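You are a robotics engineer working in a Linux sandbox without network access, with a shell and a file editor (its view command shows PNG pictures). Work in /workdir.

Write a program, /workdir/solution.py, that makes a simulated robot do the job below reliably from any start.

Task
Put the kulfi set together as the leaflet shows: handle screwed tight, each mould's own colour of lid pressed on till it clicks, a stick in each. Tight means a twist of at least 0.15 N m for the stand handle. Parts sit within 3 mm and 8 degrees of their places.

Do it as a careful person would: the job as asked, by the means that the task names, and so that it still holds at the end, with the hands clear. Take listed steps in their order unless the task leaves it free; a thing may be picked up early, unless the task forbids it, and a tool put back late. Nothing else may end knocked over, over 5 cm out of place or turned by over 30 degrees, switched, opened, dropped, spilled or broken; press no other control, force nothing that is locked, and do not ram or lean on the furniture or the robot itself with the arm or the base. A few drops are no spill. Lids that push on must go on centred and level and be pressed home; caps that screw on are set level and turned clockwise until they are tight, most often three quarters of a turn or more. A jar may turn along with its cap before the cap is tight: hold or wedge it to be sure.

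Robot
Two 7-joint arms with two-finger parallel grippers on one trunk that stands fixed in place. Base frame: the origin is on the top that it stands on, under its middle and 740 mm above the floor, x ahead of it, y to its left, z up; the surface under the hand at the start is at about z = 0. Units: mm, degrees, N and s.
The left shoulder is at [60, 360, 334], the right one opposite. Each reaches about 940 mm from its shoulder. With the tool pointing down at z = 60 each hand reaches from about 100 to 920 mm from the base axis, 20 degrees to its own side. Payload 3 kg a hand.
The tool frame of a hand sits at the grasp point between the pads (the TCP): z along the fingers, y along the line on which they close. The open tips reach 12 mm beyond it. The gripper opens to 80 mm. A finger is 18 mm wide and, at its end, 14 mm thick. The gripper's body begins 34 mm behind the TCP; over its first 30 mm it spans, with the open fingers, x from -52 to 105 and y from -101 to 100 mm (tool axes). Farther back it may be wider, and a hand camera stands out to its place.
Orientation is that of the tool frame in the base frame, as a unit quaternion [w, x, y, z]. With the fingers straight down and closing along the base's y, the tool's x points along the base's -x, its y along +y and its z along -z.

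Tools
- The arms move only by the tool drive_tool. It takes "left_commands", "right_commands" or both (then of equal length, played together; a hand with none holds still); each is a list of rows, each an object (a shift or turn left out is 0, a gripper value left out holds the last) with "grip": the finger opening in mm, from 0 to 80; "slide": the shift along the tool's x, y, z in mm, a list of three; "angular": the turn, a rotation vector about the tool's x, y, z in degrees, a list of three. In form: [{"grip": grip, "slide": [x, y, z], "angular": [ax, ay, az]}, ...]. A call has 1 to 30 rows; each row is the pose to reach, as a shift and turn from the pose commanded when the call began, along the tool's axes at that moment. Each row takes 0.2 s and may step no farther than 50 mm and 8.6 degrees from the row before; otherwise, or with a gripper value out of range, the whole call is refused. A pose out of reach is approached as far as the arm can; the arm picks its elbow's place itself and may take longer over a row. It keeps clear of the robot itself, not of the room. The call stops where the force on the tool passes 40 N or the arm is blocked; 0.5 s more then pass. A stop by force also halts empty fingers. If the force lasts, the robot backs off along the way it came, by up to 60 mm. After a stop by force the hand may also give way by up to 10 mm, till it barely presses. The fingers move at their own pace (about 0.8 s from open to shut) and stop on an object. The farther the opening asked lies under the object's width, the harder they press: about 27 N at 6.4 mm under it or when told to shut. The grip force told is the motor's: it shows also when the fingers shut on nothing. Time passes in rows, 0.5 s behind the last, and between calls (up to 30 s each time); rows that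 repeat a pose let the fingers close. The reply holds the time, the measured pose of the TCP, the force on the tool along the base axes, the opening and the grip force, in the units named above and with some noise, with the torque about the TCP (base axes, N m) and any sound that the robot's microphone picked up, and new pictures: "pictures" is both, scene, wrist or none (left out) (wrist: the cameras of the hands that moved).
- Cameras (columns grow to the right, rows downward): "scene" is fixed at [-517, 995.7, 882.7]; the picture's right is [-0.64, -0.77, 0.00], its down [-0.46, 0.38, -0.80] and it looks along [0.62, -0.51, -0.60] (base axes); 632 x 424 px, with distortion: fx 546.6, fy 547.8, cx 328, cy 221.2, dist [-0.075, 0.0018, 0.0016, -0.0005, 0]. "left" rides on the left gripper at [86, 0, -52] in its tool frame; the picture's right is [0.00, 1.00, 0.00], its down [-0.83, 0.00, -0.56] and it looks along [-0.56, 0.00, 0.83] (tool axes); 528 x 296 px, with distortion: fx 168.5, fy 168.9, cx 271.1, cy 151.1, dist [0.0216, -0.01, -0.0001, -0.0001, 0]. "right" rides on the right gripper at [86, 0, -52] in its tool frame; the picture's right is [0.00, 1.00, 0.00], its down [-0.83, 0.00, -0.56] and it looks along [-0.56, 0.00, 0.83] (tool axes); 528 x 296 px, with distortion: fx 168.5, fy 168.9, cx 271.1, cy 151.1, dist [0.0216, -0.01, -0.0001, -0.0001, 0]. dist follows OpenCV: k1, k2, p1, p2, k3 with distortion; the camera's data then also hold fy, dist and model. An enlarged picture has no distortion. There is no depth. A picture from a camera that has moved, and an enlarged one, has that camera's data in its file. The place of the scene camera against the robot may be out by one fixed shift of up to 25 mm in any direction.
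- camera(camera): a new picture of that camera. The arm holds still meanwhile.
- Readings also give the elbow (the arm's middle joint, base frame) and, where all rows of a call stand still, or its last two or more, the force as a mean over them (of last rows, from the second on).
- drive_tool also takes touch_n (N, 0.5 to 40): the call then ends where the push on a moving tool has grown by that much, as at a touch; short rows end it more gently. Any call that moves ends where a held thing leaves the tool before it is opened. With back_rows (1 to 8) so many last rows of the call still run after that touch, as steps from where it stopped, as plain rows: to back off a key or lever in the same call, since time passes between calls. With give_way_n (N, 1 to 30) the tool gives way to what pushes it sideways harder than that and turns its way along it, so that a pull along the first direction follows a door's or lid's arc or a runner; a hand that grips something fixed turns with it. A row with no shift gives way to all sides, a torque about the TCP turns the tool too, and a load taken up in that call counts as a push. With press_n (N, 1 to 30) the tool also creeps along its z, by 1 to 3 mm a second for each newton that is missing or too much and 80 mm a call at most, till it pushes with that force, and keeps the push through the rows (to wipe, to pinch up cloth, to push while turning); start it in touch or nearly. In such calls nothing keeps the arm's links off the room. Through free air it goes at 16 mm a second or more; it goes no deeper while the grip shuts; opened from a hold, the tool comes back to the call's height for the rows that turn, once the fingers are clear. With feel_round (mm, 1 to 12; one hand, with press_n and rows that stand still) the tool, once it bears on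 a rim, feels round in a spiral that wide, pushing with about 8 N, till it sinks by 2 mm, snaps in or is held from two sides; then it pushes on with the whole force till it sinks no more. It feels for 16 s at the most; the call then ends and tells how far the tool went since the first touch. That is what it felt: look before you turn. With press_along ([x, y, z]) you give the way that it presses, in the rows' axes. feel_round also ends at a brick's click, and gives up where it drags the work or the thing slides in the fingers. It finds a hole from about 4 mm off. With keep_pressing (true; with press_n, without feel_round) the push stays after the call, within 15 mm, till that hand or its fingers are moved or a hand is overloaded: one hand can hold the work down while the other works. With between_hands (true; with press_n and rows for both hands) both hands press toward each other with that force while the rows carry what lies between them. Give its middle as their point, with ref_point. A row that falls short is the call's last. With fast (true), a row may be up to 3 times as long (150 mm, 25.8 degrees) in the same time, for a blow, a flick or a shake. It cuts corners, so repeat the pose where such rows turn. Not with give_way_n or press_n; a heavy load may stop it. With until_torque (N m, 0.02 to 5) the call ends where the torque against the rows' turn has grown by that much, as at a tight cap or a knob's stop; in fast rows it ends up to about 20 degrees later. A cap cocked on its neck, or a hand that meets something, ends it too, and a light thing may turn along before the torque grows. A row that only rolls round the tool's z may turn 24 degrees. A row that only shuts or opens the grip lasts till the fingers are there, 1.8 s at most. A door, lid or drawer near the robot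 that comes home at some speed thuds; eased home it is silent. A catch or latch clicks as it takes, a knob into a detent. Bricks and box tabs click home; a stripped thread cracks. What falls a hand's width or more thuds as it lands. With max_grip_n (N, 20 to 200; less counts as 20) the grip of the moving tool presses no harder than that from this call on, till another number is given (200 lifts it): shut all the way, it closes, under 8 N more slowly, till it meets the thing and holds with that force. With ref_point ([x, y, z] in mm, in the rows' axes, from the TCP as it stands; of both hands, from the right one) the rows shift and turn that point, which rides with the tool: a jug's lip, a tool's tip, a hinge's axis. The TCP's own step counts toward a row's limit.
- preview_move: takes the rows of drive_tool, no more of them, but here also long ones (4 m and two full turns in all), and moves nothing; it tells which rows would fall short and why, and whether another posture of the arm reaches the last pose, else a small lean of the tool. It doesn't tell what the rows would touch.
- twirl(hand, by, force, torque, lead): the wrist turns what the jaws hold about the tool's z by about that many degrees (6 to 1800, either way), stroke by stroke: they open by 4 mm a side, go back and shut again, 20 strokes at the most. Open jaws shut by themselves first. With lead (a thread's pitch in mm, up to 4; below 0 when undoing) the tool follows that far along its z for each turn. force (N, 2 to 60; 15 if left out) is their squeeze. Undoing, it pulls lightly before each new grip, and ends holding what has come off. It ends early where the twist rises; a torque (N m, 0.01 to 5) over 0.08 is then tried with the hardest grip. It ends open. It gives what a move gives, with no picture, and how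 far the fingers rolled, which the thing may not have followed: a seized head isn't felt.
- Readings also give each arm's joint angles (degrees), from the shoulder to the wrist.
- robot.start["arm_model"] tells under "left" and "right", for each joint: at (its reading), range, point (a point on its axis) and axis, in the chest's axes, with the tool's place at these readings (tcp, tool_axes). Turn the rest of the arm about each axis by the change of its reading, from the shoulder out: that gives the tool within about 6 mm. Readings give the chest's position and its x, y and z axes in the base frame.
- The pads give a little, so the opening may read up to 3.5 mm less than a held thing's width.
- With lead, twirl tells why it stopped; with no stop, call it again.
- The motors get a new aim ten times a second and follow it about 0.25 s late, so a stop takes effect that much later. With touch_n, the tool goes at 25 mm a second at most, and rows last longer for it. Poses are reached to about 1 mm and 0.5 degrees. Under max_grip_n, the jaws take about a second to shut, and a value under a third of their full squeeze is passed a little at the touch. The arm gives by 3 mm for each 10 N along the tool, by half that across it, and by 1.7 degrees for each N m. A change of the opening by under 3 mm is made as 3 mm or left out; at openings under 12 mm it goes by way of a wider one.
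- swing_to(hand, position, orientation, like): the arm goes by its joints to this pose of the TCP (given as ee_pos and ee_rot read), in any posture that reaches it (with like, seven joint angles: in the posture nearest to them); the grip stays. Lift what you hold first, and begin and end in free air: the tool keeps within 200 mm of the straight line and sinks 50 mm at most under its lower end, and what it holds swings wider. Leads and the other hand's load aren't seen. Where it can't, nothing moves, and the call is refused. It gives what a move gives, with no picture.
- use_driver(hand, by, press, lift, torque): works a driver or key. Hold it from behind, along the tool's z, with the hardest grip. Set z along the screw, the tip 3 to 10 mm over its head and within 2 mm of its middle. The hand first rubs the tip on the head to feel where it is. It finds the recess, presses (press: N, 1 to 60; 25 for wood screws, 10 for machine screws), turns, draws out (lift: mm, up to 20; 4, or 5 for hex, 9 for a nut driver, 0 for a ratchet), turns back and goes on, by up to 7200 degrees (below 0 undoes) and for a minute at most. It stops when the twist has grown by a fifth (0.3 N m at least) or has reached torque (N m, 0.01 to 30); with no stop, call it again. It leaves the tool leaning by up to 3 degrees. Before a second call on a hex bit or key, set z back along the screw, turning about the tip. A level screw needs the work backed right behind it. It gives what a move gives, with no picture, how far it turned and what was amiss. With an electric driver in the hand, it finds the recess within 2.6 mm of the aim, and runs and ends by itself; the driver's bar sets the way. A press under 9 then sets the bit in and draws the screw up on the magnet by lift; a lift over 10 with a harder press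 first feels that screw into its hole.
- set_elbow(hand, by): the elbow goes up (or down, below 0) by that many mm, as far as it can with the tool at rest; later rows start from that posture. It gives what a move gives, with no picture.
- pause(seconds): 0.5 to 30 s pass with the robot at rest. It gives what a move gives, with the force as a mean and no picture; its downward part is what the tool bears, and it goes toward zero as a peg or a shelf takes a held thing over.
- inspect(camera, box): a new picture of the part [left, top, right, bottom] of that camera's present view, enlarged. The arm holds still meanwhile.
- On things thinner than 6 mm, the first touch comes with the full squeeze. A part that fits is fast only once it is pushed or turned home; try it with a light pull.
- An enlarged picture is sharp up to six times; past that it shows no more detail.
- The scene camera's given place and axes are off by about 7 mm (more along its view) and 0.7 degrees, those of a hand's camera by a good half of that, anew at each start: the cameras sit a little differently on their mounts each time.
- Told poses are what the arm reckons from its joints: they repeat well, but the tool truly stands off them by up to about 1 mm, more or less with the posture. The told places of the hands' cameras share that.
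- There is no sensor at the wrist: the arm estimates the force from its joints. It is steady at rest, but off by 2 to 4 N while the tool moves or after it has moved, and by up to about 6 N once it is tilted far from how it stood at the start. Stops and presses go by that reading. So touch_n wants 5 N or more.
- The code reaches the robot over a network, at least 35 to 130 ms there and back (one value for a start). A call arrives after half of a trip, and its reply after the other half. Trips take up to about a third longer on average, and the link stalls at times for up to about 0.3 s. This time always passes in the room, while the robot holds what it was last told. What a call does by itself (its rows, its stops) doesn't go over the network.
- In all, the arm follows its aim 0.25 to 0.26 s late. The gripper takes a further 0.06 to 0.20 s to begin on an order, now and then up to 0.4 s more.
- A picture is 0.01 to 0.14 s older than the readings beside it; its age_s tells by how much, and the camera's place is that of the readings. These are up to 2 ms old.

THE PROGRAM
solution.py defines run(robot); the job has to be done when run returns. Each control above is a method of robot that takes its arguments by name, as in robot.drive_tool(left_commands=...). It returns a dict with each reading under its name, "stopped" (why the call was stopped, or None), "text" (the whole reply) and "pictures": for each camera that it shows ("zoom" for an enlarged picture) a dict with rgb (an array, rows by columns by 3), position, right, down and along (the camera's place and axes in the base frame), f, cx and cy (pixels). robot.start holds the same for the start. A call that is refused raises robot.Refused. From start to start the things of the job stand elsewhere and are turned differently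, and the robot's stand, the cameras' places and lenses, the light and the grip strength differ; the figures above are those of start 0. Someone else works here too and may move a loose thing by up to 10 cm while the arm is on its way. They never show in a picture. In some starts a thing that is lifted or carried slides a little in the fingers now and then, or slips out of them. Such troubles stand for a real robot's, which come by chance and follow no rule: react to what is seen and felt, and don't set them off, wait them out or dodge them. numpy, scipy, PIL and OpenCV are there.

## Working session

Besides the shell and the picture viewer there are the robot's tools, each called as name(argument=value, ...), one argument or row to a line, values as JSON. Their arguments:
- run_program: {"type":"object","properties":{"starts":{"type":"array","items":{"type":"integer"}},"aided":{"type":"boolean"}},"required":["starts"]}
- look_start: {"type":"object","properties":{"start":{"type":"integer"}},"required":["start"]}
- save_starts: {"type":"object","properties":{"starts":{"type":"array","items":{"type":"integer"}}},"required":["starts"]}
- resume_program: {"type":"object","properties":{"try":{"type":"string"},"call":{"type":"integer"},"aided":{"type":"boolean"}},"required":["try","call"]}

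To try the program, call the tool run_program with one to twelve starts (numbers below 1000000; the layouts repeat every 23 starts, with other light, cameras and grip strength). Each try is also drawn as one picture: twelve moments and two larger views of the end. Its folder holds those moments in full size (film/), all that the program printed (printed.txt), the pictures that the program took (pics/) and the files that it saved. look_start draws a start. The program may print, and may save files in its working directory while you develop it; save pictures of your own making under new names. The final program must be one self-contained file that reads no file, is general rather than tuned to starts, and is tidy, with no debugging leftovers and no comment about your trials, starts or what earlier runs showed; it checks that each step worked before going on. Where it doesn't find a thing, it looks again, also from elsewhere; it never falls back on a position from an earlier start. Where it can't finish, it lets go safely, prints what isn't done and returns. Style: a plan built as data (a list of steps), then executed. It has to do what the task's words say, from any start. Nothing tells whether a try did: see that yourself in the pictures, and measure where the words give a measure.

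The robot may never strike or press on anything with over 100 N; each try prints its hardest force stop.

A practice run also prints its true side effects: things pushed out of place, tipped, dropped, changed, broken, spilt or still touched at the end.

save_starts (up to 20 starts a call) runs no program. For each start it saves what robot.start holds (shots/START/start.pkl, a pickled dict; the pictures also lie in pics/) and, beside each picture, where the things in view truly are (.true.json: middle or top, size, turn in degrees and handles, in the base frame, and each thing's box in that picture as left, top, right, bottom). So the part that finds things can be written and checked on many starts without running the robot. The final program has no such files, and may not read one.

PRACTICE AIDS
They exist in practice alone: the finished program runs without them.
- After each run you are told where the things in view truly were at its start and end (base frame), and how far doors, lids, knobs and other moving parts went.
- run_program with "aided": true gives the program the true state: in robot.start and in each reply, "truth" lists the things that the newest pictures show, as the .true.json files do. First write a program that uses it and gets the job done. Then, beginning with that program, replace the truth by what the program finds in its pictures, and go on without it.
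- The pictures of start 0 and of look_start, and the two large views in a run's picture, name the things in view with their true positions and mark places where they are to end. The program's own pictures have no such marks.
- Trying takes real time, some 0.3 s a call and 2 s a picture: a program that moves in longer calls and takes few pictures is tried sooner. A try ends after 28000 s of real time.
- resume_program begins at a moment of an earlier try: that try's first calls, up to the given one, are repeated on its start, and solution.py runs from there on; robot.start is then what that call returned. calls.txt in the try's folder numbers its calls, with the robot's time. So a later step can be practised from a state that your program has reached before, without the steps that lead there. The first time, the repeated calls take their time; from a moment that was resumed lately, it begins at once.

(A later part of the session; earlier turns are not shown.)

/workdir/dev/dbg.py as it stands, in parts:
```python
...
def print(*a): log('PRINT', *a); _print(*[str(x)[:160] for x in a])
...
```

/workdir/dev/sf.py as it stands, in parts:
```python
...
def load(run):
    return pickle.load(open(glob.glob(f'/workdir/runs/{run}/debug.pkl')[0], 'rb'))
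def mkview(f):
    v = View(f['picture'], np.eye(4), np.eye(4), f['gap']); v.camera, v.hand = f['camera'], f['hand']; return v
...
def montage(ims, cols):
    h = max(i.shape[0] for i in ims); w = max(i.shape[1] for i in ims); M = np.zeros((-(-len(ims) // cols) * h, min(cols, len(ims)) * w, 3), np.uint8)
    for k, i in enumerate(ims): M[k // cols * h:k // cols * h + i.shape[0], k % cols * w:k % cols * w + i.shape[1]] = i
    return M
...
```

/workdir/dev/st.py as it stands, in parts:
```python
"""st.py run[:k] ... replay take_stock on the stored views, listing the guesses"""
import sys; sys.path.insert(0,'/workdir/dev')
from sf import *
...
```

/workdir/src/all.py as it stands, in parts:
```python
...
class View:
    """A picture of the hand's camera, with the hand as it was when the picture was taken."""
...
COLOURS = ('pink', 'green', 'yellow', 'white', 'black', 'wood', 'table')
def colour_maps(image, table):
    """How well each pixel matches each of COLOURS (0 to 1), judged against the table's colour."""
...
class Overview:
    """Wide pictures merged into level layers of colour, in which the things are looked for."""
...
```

```bash
cd /workdir && sed -n '363,470p' runs/020_start1/log.txt | cut -c1-210; grep -n -i "left the tool\|thud" runs/01[6-9]*/log.txt runs/020_start19/log.txt | cut -c1-200
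```

```text
1143 STEP #670 put a stick in lid 3 cpu 202
1158   go [-74 301 120 -10   0  15] q=[ 48 -22  30 162  10  53 -17] e654 off=[-0.1 -0.4  0.1]
1158   fit98 #674 stick q=0.83 d=[-0.7 -1.9 -0.1] [-0. -0. -0.] | err [-0.1  0.9 -0.6] tilt 0
1163   take_hold stick at [142.9  68.9   3.9] gap 5.4
1174   go [ 20 411 126 -11   0  15] q=[ -6  -8 -13 140  -5  63  -7] e658 off=[-0.2 -0.4 -0.4]
1174   fit99 #681 stick q=0.55 d=[ 0.   0.5 -1.7] [ 0.   4.2 -0. ] | err [-4.2  0.2 18.7] tilt 0
1174   fit100 #682 yellow lid q=0.89 d=[ 0.6 -0.   0. ] [-0. -0.  0.] 
1178   go [ 20 411 128 -11   0  11] q=[ -7 -11 -13 142  -5  59  -7] e659 off=[ 0.1  0.3 -0.1]
1178   fit101 #685 stick q=0.61 d=[ 0.2  0.3 -1.7] [ 0.1 -1.5  0. ] | err [-3.2  0.1 15.9] tilt 4
1178   fit102 #686 yellow lid q=0.89 d=[-0.1  0.1  0.1] [-0.  0. -0.] 
1181   #688 force [1.4, 0.5, 12.7] twist -0.06 grip 18.2 z 230.2
1182   #689 stop row 6:  [] z 223.9 F [-1.1, -1.4, 0.1] gap 5.4
1182   lower 93.6
1187   go [ 20 410 130 -11   0  12] q=[ -7 -10 -13 142  -5  61  -7] e659 off=[-0.1  0.  -0.3]
1187   fit103 #694 stick q=0.46 d=[ 0.2  0.5 -0.5] [-0.1  4.8  0. ] | err [-6.4  0.2  3.1] tilt 3
1187   fit104 #695 yellow lid q=0.86 d=[-0.1 -0.2 -0.1] [-0. -0.  0.] 
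1191   go [ 20 410 131 -11   0   8] q=[ -7 -13 -13 145  -5  55  -7] e660 off=[-0.2  0.4 -0.5]
1191   fit105 #698 stick q=0.61 d=[ 1.5 -0.3  3.8] [-0.2 -4.9 -0. ] | err [0.1 0.2 7.4] tilt 7
1191   fit106 #699 yellow lid q=0.88 d=[ 0.4 -0.1 -0. ] [-0.  0. -0.] 
1195   go [ 20 408 127 -11   0  12] q=[ -7 -10 -13 142  -5  60  -7] e659 off=[-0.3 -0.4 -0.1]
1195   fit107 #702 stick q=0.57 d=[-0.8  0.7 -4.2] [0.1 3.9 0. ] | err [-4.3  0.   2.3] tilt 3
1195   fit108 #703 yellow lid q=0.85 d=[-0.2  0.2 -0. ] [-0. -0.  0.] 
1195 TROUBLE put a stick in lid 3 the stick does not stay put in the fingers
1199   go [ 70 340 320   0   0  35] q=[-33 -15 -35 132  -6  95   7] e657 off=[-0.5  0.1 -0.4]
1202   go [ 30 400 320   0   0  15] q=[-14 -16 -15 135  -4  75   4] e660 off=[ 0.3 -0.2 -0.3]
1204   go [  5 340 320   0   0  38] q=[ -1 -10  -4 131   0  98   1] e660 off=[ 0.2 -0.1  0.2]
1207   go [-40 400 320   0   0  15] q=[ 21 -16  18 135   4  76  -4] e659 off=[-0.2 -0.7 -0.2]
1209   go [-62 340 320   0   0  35] q=[ 32 -14  29 132   4  95  -6] e658 off=[0.2 0.4 0. ]
1212   go [-62 340 320 -70   0  20] q=[ 48 -33  22 151  -7  69 -64] e640 off=[0.2 0.  0.2]
1212   take_stock missing [] l-(709,222) bw(141,54)
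1212 STEP #721 put a stick in lid 3 cpu 225
1223   go [ 20 409 131 -11   0   9] q=[ -6 -13 -14 145  -6  56  -7] e660 off=[-0.3  0.2 -0.1]
1223   fit109 #724 stick q=0.64 d=[ 0.3  0.1 -0.6] [ 0.  -5.2  0. ] | err [0.7 0.7 2.6] tilt 7
1223   fit110 #725 yellow lid q=0.91 d=[-0.  -0.3  0. ] [-0.  0. -0.] 
1227   go [ 20 408 132 -12   0  14] q=[ -6 -10 -14 141  -5  62  -7] e659 off=[ 0.4 -0.2 -0.4]
1227   fit111 #728 stick q=0.62 d=[-0.9  0.8 -4.9] [0.1 3.6 0. ] | err [-2.9  0.1 -2.7] tilt 2
1227   fit112 #729 yellow lid q=0.88 d=[ 0.1  0.3 -0.1] [-0. -0.  0.] 
1231   go [ 20 408 137 -12   0  10] q=[ -6 -13 -14 143  -5  59  -7] e660 off=[-0.2  0.5 -0.3]
1231   fit113 #732 stick q=0.69 d=[1.1 0.1 3.3] [ 0.  -3.4  0. ] | err [2.1 0.7 0.9] tilt 5
1231   fit114 #733 yellow lid q=0.87 d=[-0.1 -0.1  0. ] [-0.  0. -0.] 
1231 TROUBLE put a stick in lid 3 the stick does not stay put in the fingers
1235   go [ 70 340 320   0   0  35] q=[-32 -15 -36 132  -6  95   7] e656 off=[-0.4  0.2 -0.5]
1238   go [ 30 400 320   0   0  15] q=[-13 -16 -16 135  -4  76   4] e660 off=[-0.  -0.2 -0.7]
1240   go [  5 340 320   0   0  38] q=[ -1 -10  -4 131   0  98   1] e660 off=[-0.2 -0.6 -0.3]
1243   go [-40 400 320   0   0  15] q=[ 21 -16  18 135   4  75  -4] e659 off=[-0.  -0.8 -0.7]
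1245   go [-62 340 320   0   0  35] q=[ 32 -14  28 132   4  95  -5] e658 off=[ 0.2 -0.1  0.1]
1247   #750 stop row 10: the held thing left the tool; the commanded pose is now the measured one ['heard: thud'] z 319.0 F [-1.7, 0.3, 1.1] gap 0.3
1247 TROUBLE put a stick in lid 3 the stick is not in the fingers
1247 PRINT FAILED put a stick in lid 3
1251   go [-62 340 320 -70   0  20] q=[ 49 -33  20 150  -8  69 -63] e641 off=[ 0.4 -0.3  0.2]
1254   go [-62 340 320   0   0  35] q=[ 34 -14  27 132   4  95  -5] e658 off=[0.3 0.  0. ]
1256   go [-40 400 320   0   0  15] q=[ 23 -16  16 135   4  76  -4] e660 off=[-0.   0.1  0. ]
1259   go [  5 340 320   0   0  38] q=[  0 -10  -5 130   0  98   1] e660 off=[-0.2  0.3  0. ]
1261   go [ 30 400 320   0   0  15] q=[-12 -16 -17 135  -4  76   4] e659 off=[-0.4 -0.3  0. ]
1264   go [ 70 340 320   0   0  35] q=[-32 -16 -36 132  -6  95   7] e656 off=[-0.4 -0.4 -0.5]
1264   take_stock missing [] l-(709,222) bw(141,54) sw(408,276,L)
1271   go [-14 348 127   0   0   0] q=[ 11  -8   3 166   1  22  -1] e658 off=[-0.2 -0.1  0.2]
1271   fit115 #772 stick q=0.32 d=[-11.1   9.9  -0. ] [0.  0.  0.7] | err [ 9.9 -2.1 -0. ] tilt 90
1271   fit116 #772 stick q=0.32 d=[-11.1   9.9  -0. ] [0.  0.  0.7] | err [ 9.9 -2.1 -0. ] tilt 90
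1271   take_stock missing [] l-(709,222) bw(141,54)
1271 STEP #772 put a stick in lid 4 cpu 237
1284   go [-71 271 120  -1   0  15] q=[ 49 -28  25 167  13  54 -11] e649 off=[-0.3 -0.1  0. ]
1284   fit117 #775 stick q=0.80 d=[ 0.3 -2.4 -0.1] [ 0. -0.  0.] | err [ 0.2 -0.  -0.6] tilt 0
1289   take_hold stick at [149.2 102.    3.9] gap 5.4
1300   go [ 23 359 126  40   0  15] q=[-14 -19 -13 151   6  59  33] e659 off=[ 0.1 -0.1 -0.5]
1300   fit118 #782 stick q=0.72 d=[0.5 0.7 0.1] [ 0.5  4.6 -0. ] | err [-3.3 -3.2 -0.3] tilt 0
1300   fit119 #783 pink lid q=0.74 d=[-0.  -0.1 -0.1] [-0.  0. -0.] | err [-0.7  0.8 -0. ] tilt 0
1304   go [ 23 359 127  46  -1  10] q=[-15 -22 -11 155   4  54  41] e657 off=[-0.4 -0.6  0. ]
1304   fit120 #786 stick q=0.92 d=[0.8 0.5 0.3] [-0.5 -5.  -0. ] | err [ 0.   1.2 -0.6] tilt 4
1304   fit121 #787 pink lid q=0.74 d=[ 0.2  0.1 -0. ] [-0.  0. -0.] | err [-0.5  1.  -0.1] tilt 0
1307   go [ 23 359 126  46   0  15] q=[-15 -20 -13 152   7  59  38] e659 off=[-0.5 -0.4  0.4]
1307   fit122 #790 stick q=0.77 d=[ 0.2  0.3 -0.3] [ 0.4  4.3 -0. ] | err [-1.9 -2.8  0. ] tilt 0
1307   fit123 #791 pink lid q=0.77 d=[-0.2  0.1 -0.1] [-0.  0. -0.] | err [-0.7  1.  -0.2] tilt 0
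1307 TROUBLE put a stick in lid 4 the stick does not stay put in the fingers
1311   go [ 70 340 320   0   0  35] q=[-31 -16 -37 132  -6  95   8] e656 off=[-0.6 -0.4 -0.4]
1314   go [ 30 400 320   0   0  15] q=[-12 -16 -17 135  -4  76   4] e659 off=[ 0.8 -0.3  0. ]
1316   go [  5 340 320   0   0  38] q=[  1 -10  -6 130   0  98   1] e660 off=[-0.2 -0.3 -0.2]
1319   go [-40 400 320   0   0  15] q=[ 25 -16  14 135   4  76  -3] e660 off=[ 0.2  0.1 -0.3]
1321   go [-62 340 320   0   0  35] q=[ 36 -14  25 132   4  95  -5] e659 off=[-0.7 -0.2 -0.5]
1324   go [-62 340 320 -70   0  20] q=[ 51 -32  19 150  -9  69 -62] e643 off=[-0.  -0.7 -0.4]
1324   take_stock missing [] l-(709,222) bw(141,54) sw(366,297,L)
1330   #811 stop None ['heard: thud'] z 126.4 F [-1.0, -0.5, 0.3] gap 79.9
1330   go [-10 308 127 -62   0   0] q=[ 21 -15 -14 173 -10  22 -55] e660 off=[-0.4 -0.1 -0.5]
1330   fit124 #812 stick q=0.22 d=[12.5 -5.1  0.3] [-0.2 -0.3  0.6] | err [-8.5  3.9  0.3] tilt 90
1330   fit125 #812 stick q=0.22 d=[12.5 -5.1  0.3] [-0.2 -0.3  0.6] | err [-8.5  3.9  0.3] tilt 90
1330   take_stock missing [] l-(709,222) bw(141,54) sw(414,273,L)
1336   go [-14 355 127   0   0   0] q=[ 15  -7  -2 164   0  22   0] e658 off=[ 0.2 -0.4 -0.2]
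1336   fit126 #815 stick q=0.05 d=[-14.5   6.   -0.1] [0.  0.  2.6] | err [12.5 -9.  -0.1] tilt 90
1336   fit127 #815 stick q=0.05 d=[-14.5   6.   -0.1] [0.  0.  2.6] | err [12.5 -9.  -0.1] tilt 90
1336   take_stock missing [] l-(709,222) bw(141,54) sw(342,309,L)
1341   go [-10 309 125   0   0  15] q=[ 13  -8  -3 162   0  41   0] e658 off=[-0.1  0.1 -0.2]
1341   fit128 #818 stick q=0.10 d=[14.8 -4.9  0.1] [-0.1 -0.1  2.1] 
1341   fit129 #818 stick q=0.10 d=[14.8 -4.9  0.1] [-0.1 -0.1  2.1] 
1341   take_stock missing [] l-(709,222) bw(141,54) sw(438,261,L)
1345   go [-15 381 127   0   0   0] q=[ 15  -3  -1 160   0  23   0] e654 off=[ 0.3  0.  -0.2]
1345   fit130 #821 stick q=0.06 d=[-8.8 11.9  0. ] [-0. -0. -5.] 
1345   fit131 #821 stick q=0.06 d=[-8.8 11.9  0. ] [-0. -0. -5.] 
1345   take_stock missing [] l-(709,222) bw(141,54) sw(183,-3,L)
1351   go [-71 374 127   0   0   0] q=[ 46  -5  27 161   6  23  -4] e655 off=[-0.4  0.5  0. ]
1351   fit132 #824 stick q=0.59 d=[ 1.7  2.3 -0.7] [ 0.4 -0.2  0.6] | err [-0.3 -0.7 -0.7] tilt 90
1351   fit133 #824 stick q=0.59 d=[ 1.7  2.3 -0.7] [ 0.4 -0.2  0.6] | err [-0.3 -0.7 -0.7] tilt 90
1351   take_stock missing [] l-(709,222) bw(141,54)
1351 STEP #824 put a stick in lid 4 cpu 261
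1367   go [ 23 359 127  46   0  11] q=[-14 -22 -13 154   4  55  41] e657 off=[-0.2 -0.1  0. ]
1367 TROUBLE put a stick in lid 4 the stick is not in the fingers
1371   go [ 70 340 320   0   0  35] q=[-27 -16 -40 132  -6  96   8] e655 off=[-0.7  0.  -0.3]
1373   go [ 30 400 320   0   0  15] q=[ -8 -17 -20 135  -5  75   5] e659 off=[ 0.5 -0.2 -0.5]
1376   go [  5 340 320   0   0  38] q=[  4 -10  -8 131  -1  98   1] e660 off=[-0.1 -0.7 -0.5]
runs/018_start1/log.txt:28:66   #48 stop row 6: the held thing left the tool; the commanded pose is now the measured one [] z 119.4 F [-2.6, -0.5, 0.3] gap 0.0
runs/018_start1/log.txt:29:66 PRINT seat the holder on the base: the arm stopped: stopped in row 6 (left hand): the held thing left the tool; the commanded pose is now the measured one
runs/018_start19/log.txt:128:460   #261 stop row 10: the held thing left the tool; the commanded pose is now the measured one ['heard: thud'] z 197.0 F [-0.8, -0.5, -0.4] gap 25.6
runs/018_start19/log.txt:129:460 PRINT stand a green mould in seat 5: the arm stopped: stopped in row 10 (left hand): the held thing left the tool; the commanded pose is now the measured one
runs/020_start19/log.txt:198:651   #366 stop row 15: the held thing left the tool; the commanded pose is now the measured one ['heard: thud'] z 166.1 F [-0.7, -0.2, -0.1] gap 0.0
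runs/020_start19/log.txt:199:651 TROUBLE press a yellow lid on mould 3 the arm stopped: stopped in row 15 (left hand): the held thing left the tool; the commanded pose is now the measured one
```

```bash
cd /workdir && python3 dev/sf.py v/a.png 3 528 020_start1:99,99n,118,120,115,124 020_start5:91,91n,65
```

```text
(no output)
```

View /workdir/v/a.png

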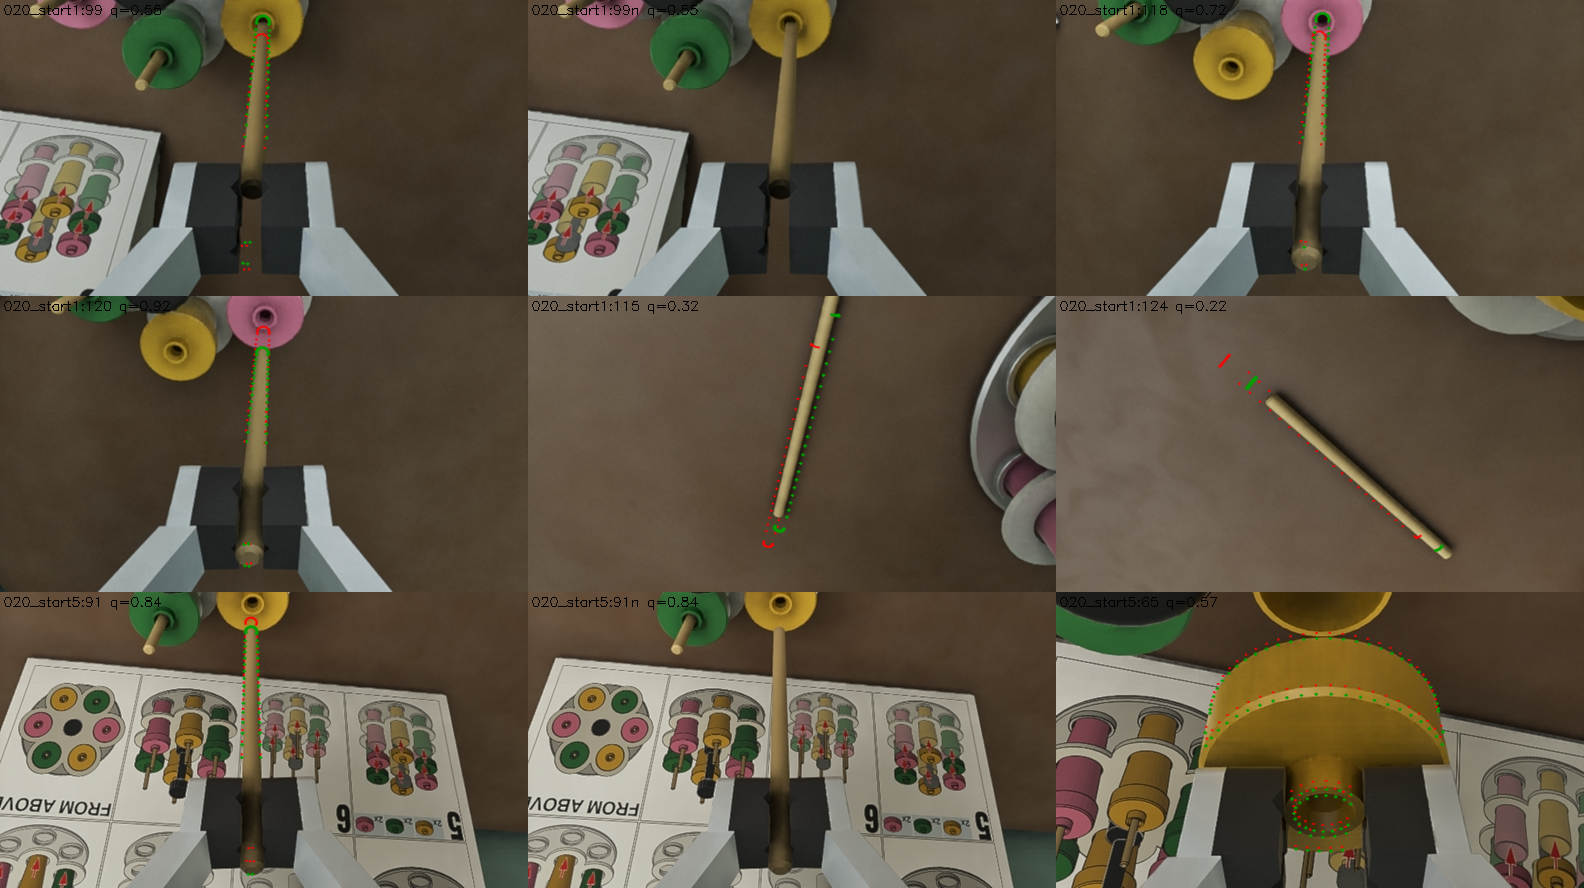

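```bash
cd /workdir && grep -n "STEP" runs/020_start3/log.txt | sed -n '14,24p'; awk '/press a pink lid on mould 1/{f=1} f' runs/020_start3/log.txt | grep -v " go \[" | head -48 | cut -c1-330; grep -h "not where" runs/0*/log.txt | cut -c1-140 | head -20; python3 -c "import numpy, scipy, cv2; print(numpy.__version__, scipy.__version__, cv2.__version__)"
```

```text
192:568 STEP #352 stand a green mould in seat 5 cpu 79
202:599 STEP #370 stand a yellow mould in seat 6 cpu 85
212:633 STEP #389 press a pink lid on mould 1 cpu 90
223:669 STEP #408 press a green lid on mould 2 cpu 97
235:702 STEP #434 press a green lid on mould 2 cpu 103
246:738 STEP #452 press a yellow lid on mould 3 cpu 110
257:773 STEP #471 press a pink lid on mould 4 cpu 117
276:828 STEP #505 press a green lid on mould 5 cpu 127
292:882 STEP #539 press a green lid on mould 5 cpu 137
304:912 STEP #563 press a green lid on mould 5 cpu 141
317:943 STEP #587 press a yellow lid on mould 6 cpu 145
633 STEP #389 press a pink lid on mould 1 cpu 90
644   fit64 #393 pink lid q=0.74 d=[-1.2  2.   0.4] [-0.  0. -0.] 
648   take_hold pink lid at [274.8 -88.    0.4] gap 12.9
658   fit65 #400 pink lid q=0.66 d=[ 0.  -0.1  1.6] [-0.1  2.2  0. ] 
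658   fit66 #401 pink mould q=0.89 d=[-0.4  0.5  0.1] [0. 0. 0.] | err [0.2 1.3 1.5] tilt 0
664   #404 stop row 13:  [] z 108.8 F [0.3, 1.7, 2.2] gap 12.9
664   lower 2.0
666   #405 stop row 8:  ['heard: snap'] z 107.2 F [0.7, 1.3, 2.3] gap 12.9
669   fit67 #408 pink lid q=0.68 d=[-0.1 -1.1 -0.4] [0.2 0.1 0. ] 
669 STEP #408 press a green lid on mould 2 cpu 97
678   fit68 #412 green lid q=0.66 d=[-1.5 -1.8  0.1] [0. 0. 0.] 
682   #414 stop row 6:  [] z 25.8 F [0.1, 2.3, 1.1] gap 25.7
682 TROUBLE press a green lid on mould 2 the arm stopped: stopped in row 6 (left hand): the force on the tool changed by as much as was asked; the commanded pose now lies on the row's line, as far along as the tool got
702   take_stock missing [] l-(706,381) bw(177,48)
702 STEP #434 press a green lid on mould 2 cpu 103
714   fit69 #437 green lid q=0.69 d=[ 0.2 -0.2  0. ] [0. 0. 0.] 
719   take_hold green lid at [376.7 109.1   0.1] gap 13.3
726   fit70 #444 green lid q=0.63 d=[-0.   0.5  1.2] [ 0.1  1.2 -0. ] 
726   fit71 #445 green mould q=0.81 d=[-0.5 -0.   0.1] [-0.  0.  0.] | err [0.7 0.4 1.4] tilt 0
733   #448 stop row 12:  [] z 108.3 F [0.0, 0.4, 1.9] gap 13.3
733   lower 1.0
735   #449 stop row 9:  ['heard: snap'] z 107.0 F [-0.3, 0.9, 2.2] gap 13.3
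738   fit72 #452 green lid q=0.72 d=[ 0.4 -0.8 -0. ] [ 0.1  0.1 -0. ] 
738 STEP #452 press a yellow lid on mould 3 cpu 110
748   fit73 #456 yellow lid q=0.82 d=[-0.5  1.4  0.2] [-0.  0. -0.] 
752   take_hold yellow lid at [311.5 133.4   0.2] gap 13.3
761   fit74 #463 yellow lid q=0.65 d=[ 0.4 -0.   1.4] [-0.   1.8  0. ] 
761   fit75 #464 yellow mould q=0.88 d=[ 0.2 -0.1  0.3] [ 0.  0. -0.] | err [0.4 0.6 1.3] tilt 0
768   #467 stop row 13:  [] z 108.2 F [0.8, 1.5, 2.4] gap 13.3
768   lower 1.2
770   #468 stop row 8:  ['heard: snap'] z 107.1 F [-0.2, 0.3, 2.7] gap 13.3
773   fit76 #471 yellow lid q=0.87 d=[ 0.9  1.8 -0.3] [-0.1  0.1 -0. ] 
773 STEP #471 press a pink lid on mould 4 cpu 117
780   fit77 #475 pink lid q=0.83 d=[1.9 0.9 0.2] [-0.  0. -0.] | err [ 0.9 -0.1 -0.2] tilt 0
785   take_hold pink lid at [283.9 198.9   0.2] gap 13.3
789   fit78 #482 pink lid q=0.80 d=[-0.8  0.3  2.2] [ 0.1 -1.7  0. ] | err [0.9 0.4 1.9] tilt 0
793   #484 stop row 9:  [] z 28.1 F [-0.6, 0.1, 1.9] gap 13.3
793   lower 2.2
795   set_down pink lid at [384.  126.    9.6] lean 0
801   fit79 #490 pink lid q=0.78 d=[-0.6 -0.4  0.2] [-0.  0. -0.] | err [ 0.4 -0.4 -0.2] tilt 0
805   take_hold pink lid at [383.4 125.6   0.2] gap 13.3
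817   fit80 #497 pink lid q=0.67 d=[0.1 0.2 1.3] [0.  2.2 0. ] | err [0.6 0.3 1.4] tilt 0
817   fit81 #498 pink mould q=0.88 d=[ 0.3 -0.1  0.2] [ 0.  0. -0.] | err [0.2 0.4 1.5] tilt 0
823   #501 stop row 12:  [] z 108.5 F [0.4, 1.2, 2.0] gap 13.3
823   lower 1.4
825   #502 stop row 8:  ['heard: snap'] z 106.9 F [-1.1, 0.2, 4.8] gap 13.3
828   fit82 #505 pink lid q=0.87 d=[ 0.2  0.7 -0.4] [-0.2  0.1  0. ] | err [0.4 0.3 1.2] tilt 0
828 STEP #505 press a green lid on mould 5 cpu 127
54 PRINT seat the holder on the base: the stand is not where it was
80 PRINT seat the holder on the base: the stand is not where it was
108 PRINT seat the holder on the base: the stand is not where it was
135 PRINT seat the holder on the base: the stand is not where it was
479 PRINT screw the handle tight: the stand is not where it was
509 PRINT screw the handle tight: the stand is not where it was
539 PRINT screw the handle tight: the stand is not where it was
174 PRINT seat the holder on the base: the stand is not where it was
202 PRINT seat the holder on the base: the stand is not where it was
231 PRINT seat the holder on the base: the stand is not where it was
488 PRINT stand a green mould in seat 5: the green mould is not where it was
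517 PRINT stand a green mould in seat 5: the green mould is not where it was
546 PRINT stand a green mould in seat 5: the green mould is not where it was
343 TROUBLE screw the handle tight the stand is not where it was
374 TROUBLE screw the handle tight the stand is not where it was
404 TROUBLE screw the handle tight the stand is not where it was
323 TROUBLE screw the handle tight the stand is not where it was
354 TROUBLE screw the handle tight the stand is not where it was
386 TROUBLE screw the handle tight the stand is not where it was
134 TROUBLE start the handle on its stud the handle is not where it was
2.3.5 1.16.1 4.12.0
```

```bash
cd /workdir && ls runs/020_start1 && ls runs/020_start1/pics | wc -l && head -c 1500 runs/020_start1/calls.txt; ls shots | head -30 | tr '\n' ' '; python3 -c "
import json;d=json.load(open('shots/1/pics/000_scene.true.json'));print(d[:2] if isinstance(d,list) else d)" | cut -c1-900
```

```text
calls.txt
debug.pkl
film
film.png
log.txt
pics
printed.txt
solution.py
500
1 1.8 s drive_tool
2 5.3 s drive_tool
3 5.5 s preview_move
4 9.4 s drive_tool
5 10.3 s swing_to
6 10.4 s camera
7 10.5 s preview_move
8 12.8 s drive_tool
9 12.9 s camera
10 13.0 s preview_move
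11 15.0 s drive_tool
12 15.1 s camera
13 15.2 s preview_move
14 17.8 s drive_tool
15 17.8 s camera
16 17.9 s preview_move
17 19.7 s drive_tool
18 19.8 s camera
19 19.9 s preview_move
20 22.9 s drive_tool
21 23.0 s camera
22 28.4 s preview_move
23 34.4 s drive_tool
24 34.5 s inspect
25 34.9 s preview_move
26 38.5 s drive_tool
27 38.6 s inspect
28 39.0 s preview_move
29 42.4 s drive_tool
30 42.5 s inspect
31 42.9 s preview_move
32 46.7 s drive_tool
33 46.8 s inspect
34 47.2 s preview_move
35 50.0 s drive_tool
36 50.0 s inspect
37 55.7 s preview_move
38 60.7 s drive_tool
39 60.8 s inspect
40 65.6 s preview_move
41 68.3 s drive_tool
42 68.4 s inspect
43 69.8 s drive_tool
44 71.7 s drive_tool
45 72.8 s drive_tool
46 75.3 s drive_tool
47 77.0 s drive_tool
48 78.4 s drive_tool
49 78.6 s preview_move
50 80.8 s drive_tool
51 80.8 s inspect
52 81.3 s preview_move
53 83.1 s drive_tool
54 83.2 s inspect
55 84.1 s preview_move
56 86.6 s drive_tool
57 86.7 s inspect
58 88.1 s drive_tool
59 90.0 s drive_tool
60 91.0 s drive_tool
61 92.6 s drive_tool
62 92.8 s preview_move
63 96.0 s drive_tool
64 96.0 s inspect
65 96.5 s inspect
66 97.6 s drive_tool
67 98.8 s drive_tool
68 104.0 s drive_tool
69 105.0 s drive_tool
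70 106.4 s drive_tool
71 106.5 s preview_move
72 109.1 s drive_tool
73 109.9 s swing_to
740 1 10 11 12 13 14 15 16 17 18 19 2 20 21 22 3 4 5 6 7 8 9 {'time_s': 0.0, 'things': [{'name': 'kulfi stand base', 'centre': [237.0, 322.0, 37.0], 'size': [158.0, 158.0, 74.0], 'yaw': -124.0, 'tilt': 0, 'foot_top_z': [0.0, 74.0], 'box': [234, 236, 309, 289]}, {'name': 'mould holder', 'centre': [455.0, 429.0, 11.0], 'size': [172.0, 157.0, 22.0], 'yaw': -89.0, 'tilt': 0, 'foot_top_z': [0.0, 22.0], 'box': [287, 185, 355, 224]}, {'name': 'kulfi mould', 'centre': [319.0, 512.0, 43.0], 'size': [38.0, 38.0, 85.0], 'yaw': -126.0, 'tilt': 0, 'foot_top_z': [0.0, 85.0], 'box': [245, 175, 262, 211]}, {'name': 'bamboo stick', 'centre': [155.0, 135.0, 67.0], 'size': [6.0, 6.0, 125.0], 'yaw': -100.0, 'tilt': 0, 'foot_top_z': [4.0, 129.0], 'box': [286, 283, 292, 325]}, {'name': 'kulfi mould', 'centre': [250.0, 499.0, 43.0], 'size': [38.0, 38.0, 85.0], 'yaw': -89.0, 'tilt': 0, 'foot_top_z': [0.0, 85.0], 'box': [223, 187, 241, 225]}, {'name': 'bamboo stick', 'cen
```

```bash
cd /workdir && sed -n '276,292p' runs/020_start3/log.txt | cut -c1-300; grep -h "fit.* lid" runs/020_start5/log.txt | head -3 >/dev/null; python3 dev/sf.py v/a.png 3 528 020_start1:$(grep -A3 "^910 STEP" runs/020_start1/log.txt | grep -o "fit[0-9]*" | head -1 | tr -d fit)n 020_start5:15,15n,17,17n,18; grep -n "fit" runs/020_start19/log.txt | tail -4 | cut -c1-150;  grep -n "lid q" runs/020_start1/log.txt | sed -n '9,16p' | cut -c1-150
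```

```text
828 STEP #505 press a green lid on mould 5 cpu 127
841   go [ -59  392   25 -109    0    0] q=[  5  11  48 156 -27  18 -89] e634 off=[ 0.1  0.4 -0.3]
841   fit83 #510 green lid q=0.54 d=[-2.1 -0.6 -0.1] [-0. -0. -0.] 
845   #513 stop row 1: the force on the tool passed its limit at 40 N (the readings are from after the stop); the commanded pose is now  [] z 25.7 F [0.6, 0.7, 1.7] gap 13.3
845   take_hold green lid at [258.9  23.4  -0.1] gap 13.3
864   go [ 27 343 108  75   0   0] q=[-80 -30  61 163  42  41  46] e628 off=[ 0.5 -0.4 -0.4]
864   fit84 #519 green lid q=0.08 d=[-0.1  0.   0.3] [ 0. -0. -0.] 
864   fit85 #520 green lid q=0.17 d=[ 7.5  0.  16.3] [-0.  27.4  0. ] 
864 TROUBLE press a green lid on mould 5 the green lid is not to be seen in the fingers
869   go [ 70 340 320   0   0  35] q=[-86 -13  16 132   2  95  -3] e660 off=[-0.2  0.1 -0.5]
872   go [ 30 400 320   0   0  15] q=[-68 -19  35 135  10  76  -9] e655 off=[ 0.4 -0.3  0. ]
874   go [  5 340 320   0   0  38] q=[-56 -16  48 130   7  98  -9] e653 off=[-0.7 -0.7 -0.4]
877   go [-40 400 320   0   0  15] q=[-26 -33  59 134  24  81 -23] e621 off=[-0.  -0.5  0.1]
879   go [-62 340 320   0   0  35] q=[-12 -35  66 131  19 100 -26] e611 off=[-0.4  0.3 -0.1]
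882   go [-62 340 320 -70   0  20] q=[ 20 -45  46 150  12  70 -82] e597 off=[-0.2  0.4  0. ]
882   take_stock missing [] l-(706,381) bw(177,48)
882 STEP #539 press a green lid on mould 5 cpu 137
378:1212   fit106 #696 stick q=0.85 d=[-0.   1.  -0.1] [-0. -0. -0.] | err [-1.   0.1 -0.6] tilt 0
381:1226   fit107 #703 stick q=0.83 d=[-0.  -0.7 -0.2] [-0.2 -0.3  0. ] | err [-0.9 -0.4 -0. ] tilt 0
382:1226   fit108 #704 green lid q=0.82 d=[ 1.1 -0.   0. ] [0. 0. 0.] 
385:1240   fit109 #711 stick q=0.89 d=[-0.   0.4  0. ] [ 0.4  0.3 -0. ] | err [-1.2  0.5 -0.9] tilt 0
222:686   fit67 #409 None lid q=0.46 d=[3.8 1.4 1.2] [-0.3 -0.8  0. ] | err [2.8 0.4 0.8] tilt 180
226:694   fit68 #412 yellow lid q=0.12 d=[ 7.4 -7.5  0. ] [-0. -0. -0.] 
236:726   fit69 #436 None lid q=0.83 d=[1.1 0.4 0. ] [ 0.1  0.2 -0. ] 
240:732   fit70 #440 yellow lid q=0.85 d=[ 0.4 -0.2 -0. ] [ 0.  0. -0.] 
243:750   fit71 #448 yellow lid q=0.66 d=[1.3 0.1 1.2] [ 0.2  2.2 -0. ] 
248:762   fit73 #456 yellow lid q=0.80 d=[-0.1  1.6 -0.4] [-0.2  0.  -0. ] 
251:773   fit74 #460 pink lid q=0.74 d=[ 1.7 -1.9  0. ] [0. 0. 0.] | err [-0.3  0.1 -0.4] tilt 0
264:814   fit75 #488 None lid q=0.79 d=[-0.5  1.1 -0. ] [-0.1  0.4 -0. ] | err [-0.5  1.1 -0.4] tilt 0
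```

View /workdir/v/a.png

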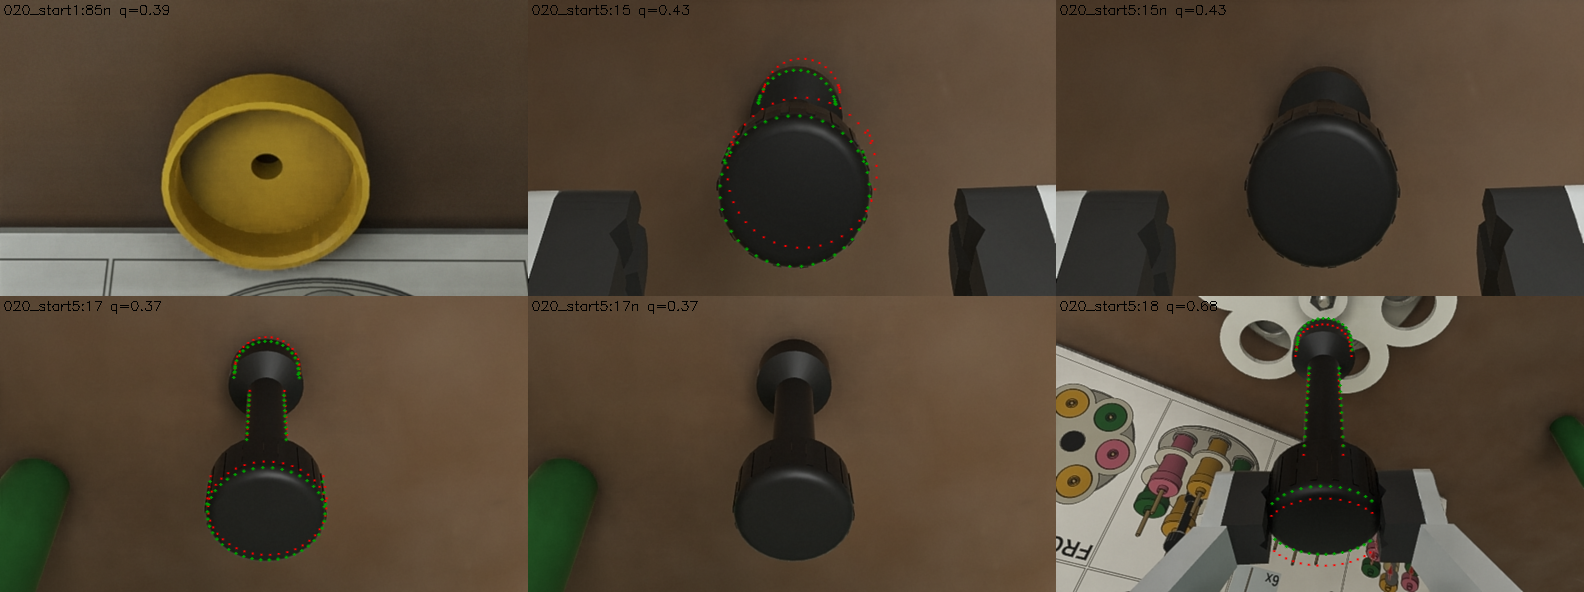

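```bash
cd /workdir && cat > v/c1.py <<'E'
import sys; sys.path.insert(0,'/workdir/dev')
from sf import *
ims=[]
for run,ks in (('020_start1',[(99,'wood'),(118,'wood'),(85,'yellow')]),('020_start5',[(91,'wood'),(65,'yellow'),(17,'black'),(61,'green'),(41,'pink'),(30,'white')])):
    D=load(run); S=D['stocks'][0]; O=Overview([View(p,S['mount'],S['in_hand'],g) for p,g in S['views']]); print(O.table)
    for k,c in ks:
        v=mkview(D['fits'][k]); m=colour_maps(v.image,O.table)[...,COLOURS.index(c)]
        a=v.picture['rgb'][...,::-1]; b=np.dstack([m*255]*3).astype(np.uint8)
        ims.append(cv2.resize(np.hstack([a,b]),None,fx=.5,fy=.5))
cv2.imwrite('v/a.png',montage(ims,3))
E
python3 v/c1.py
```

```text
[95.28604 80.18201 63.10038]
[101.70911   80.75232   60.710598]
```

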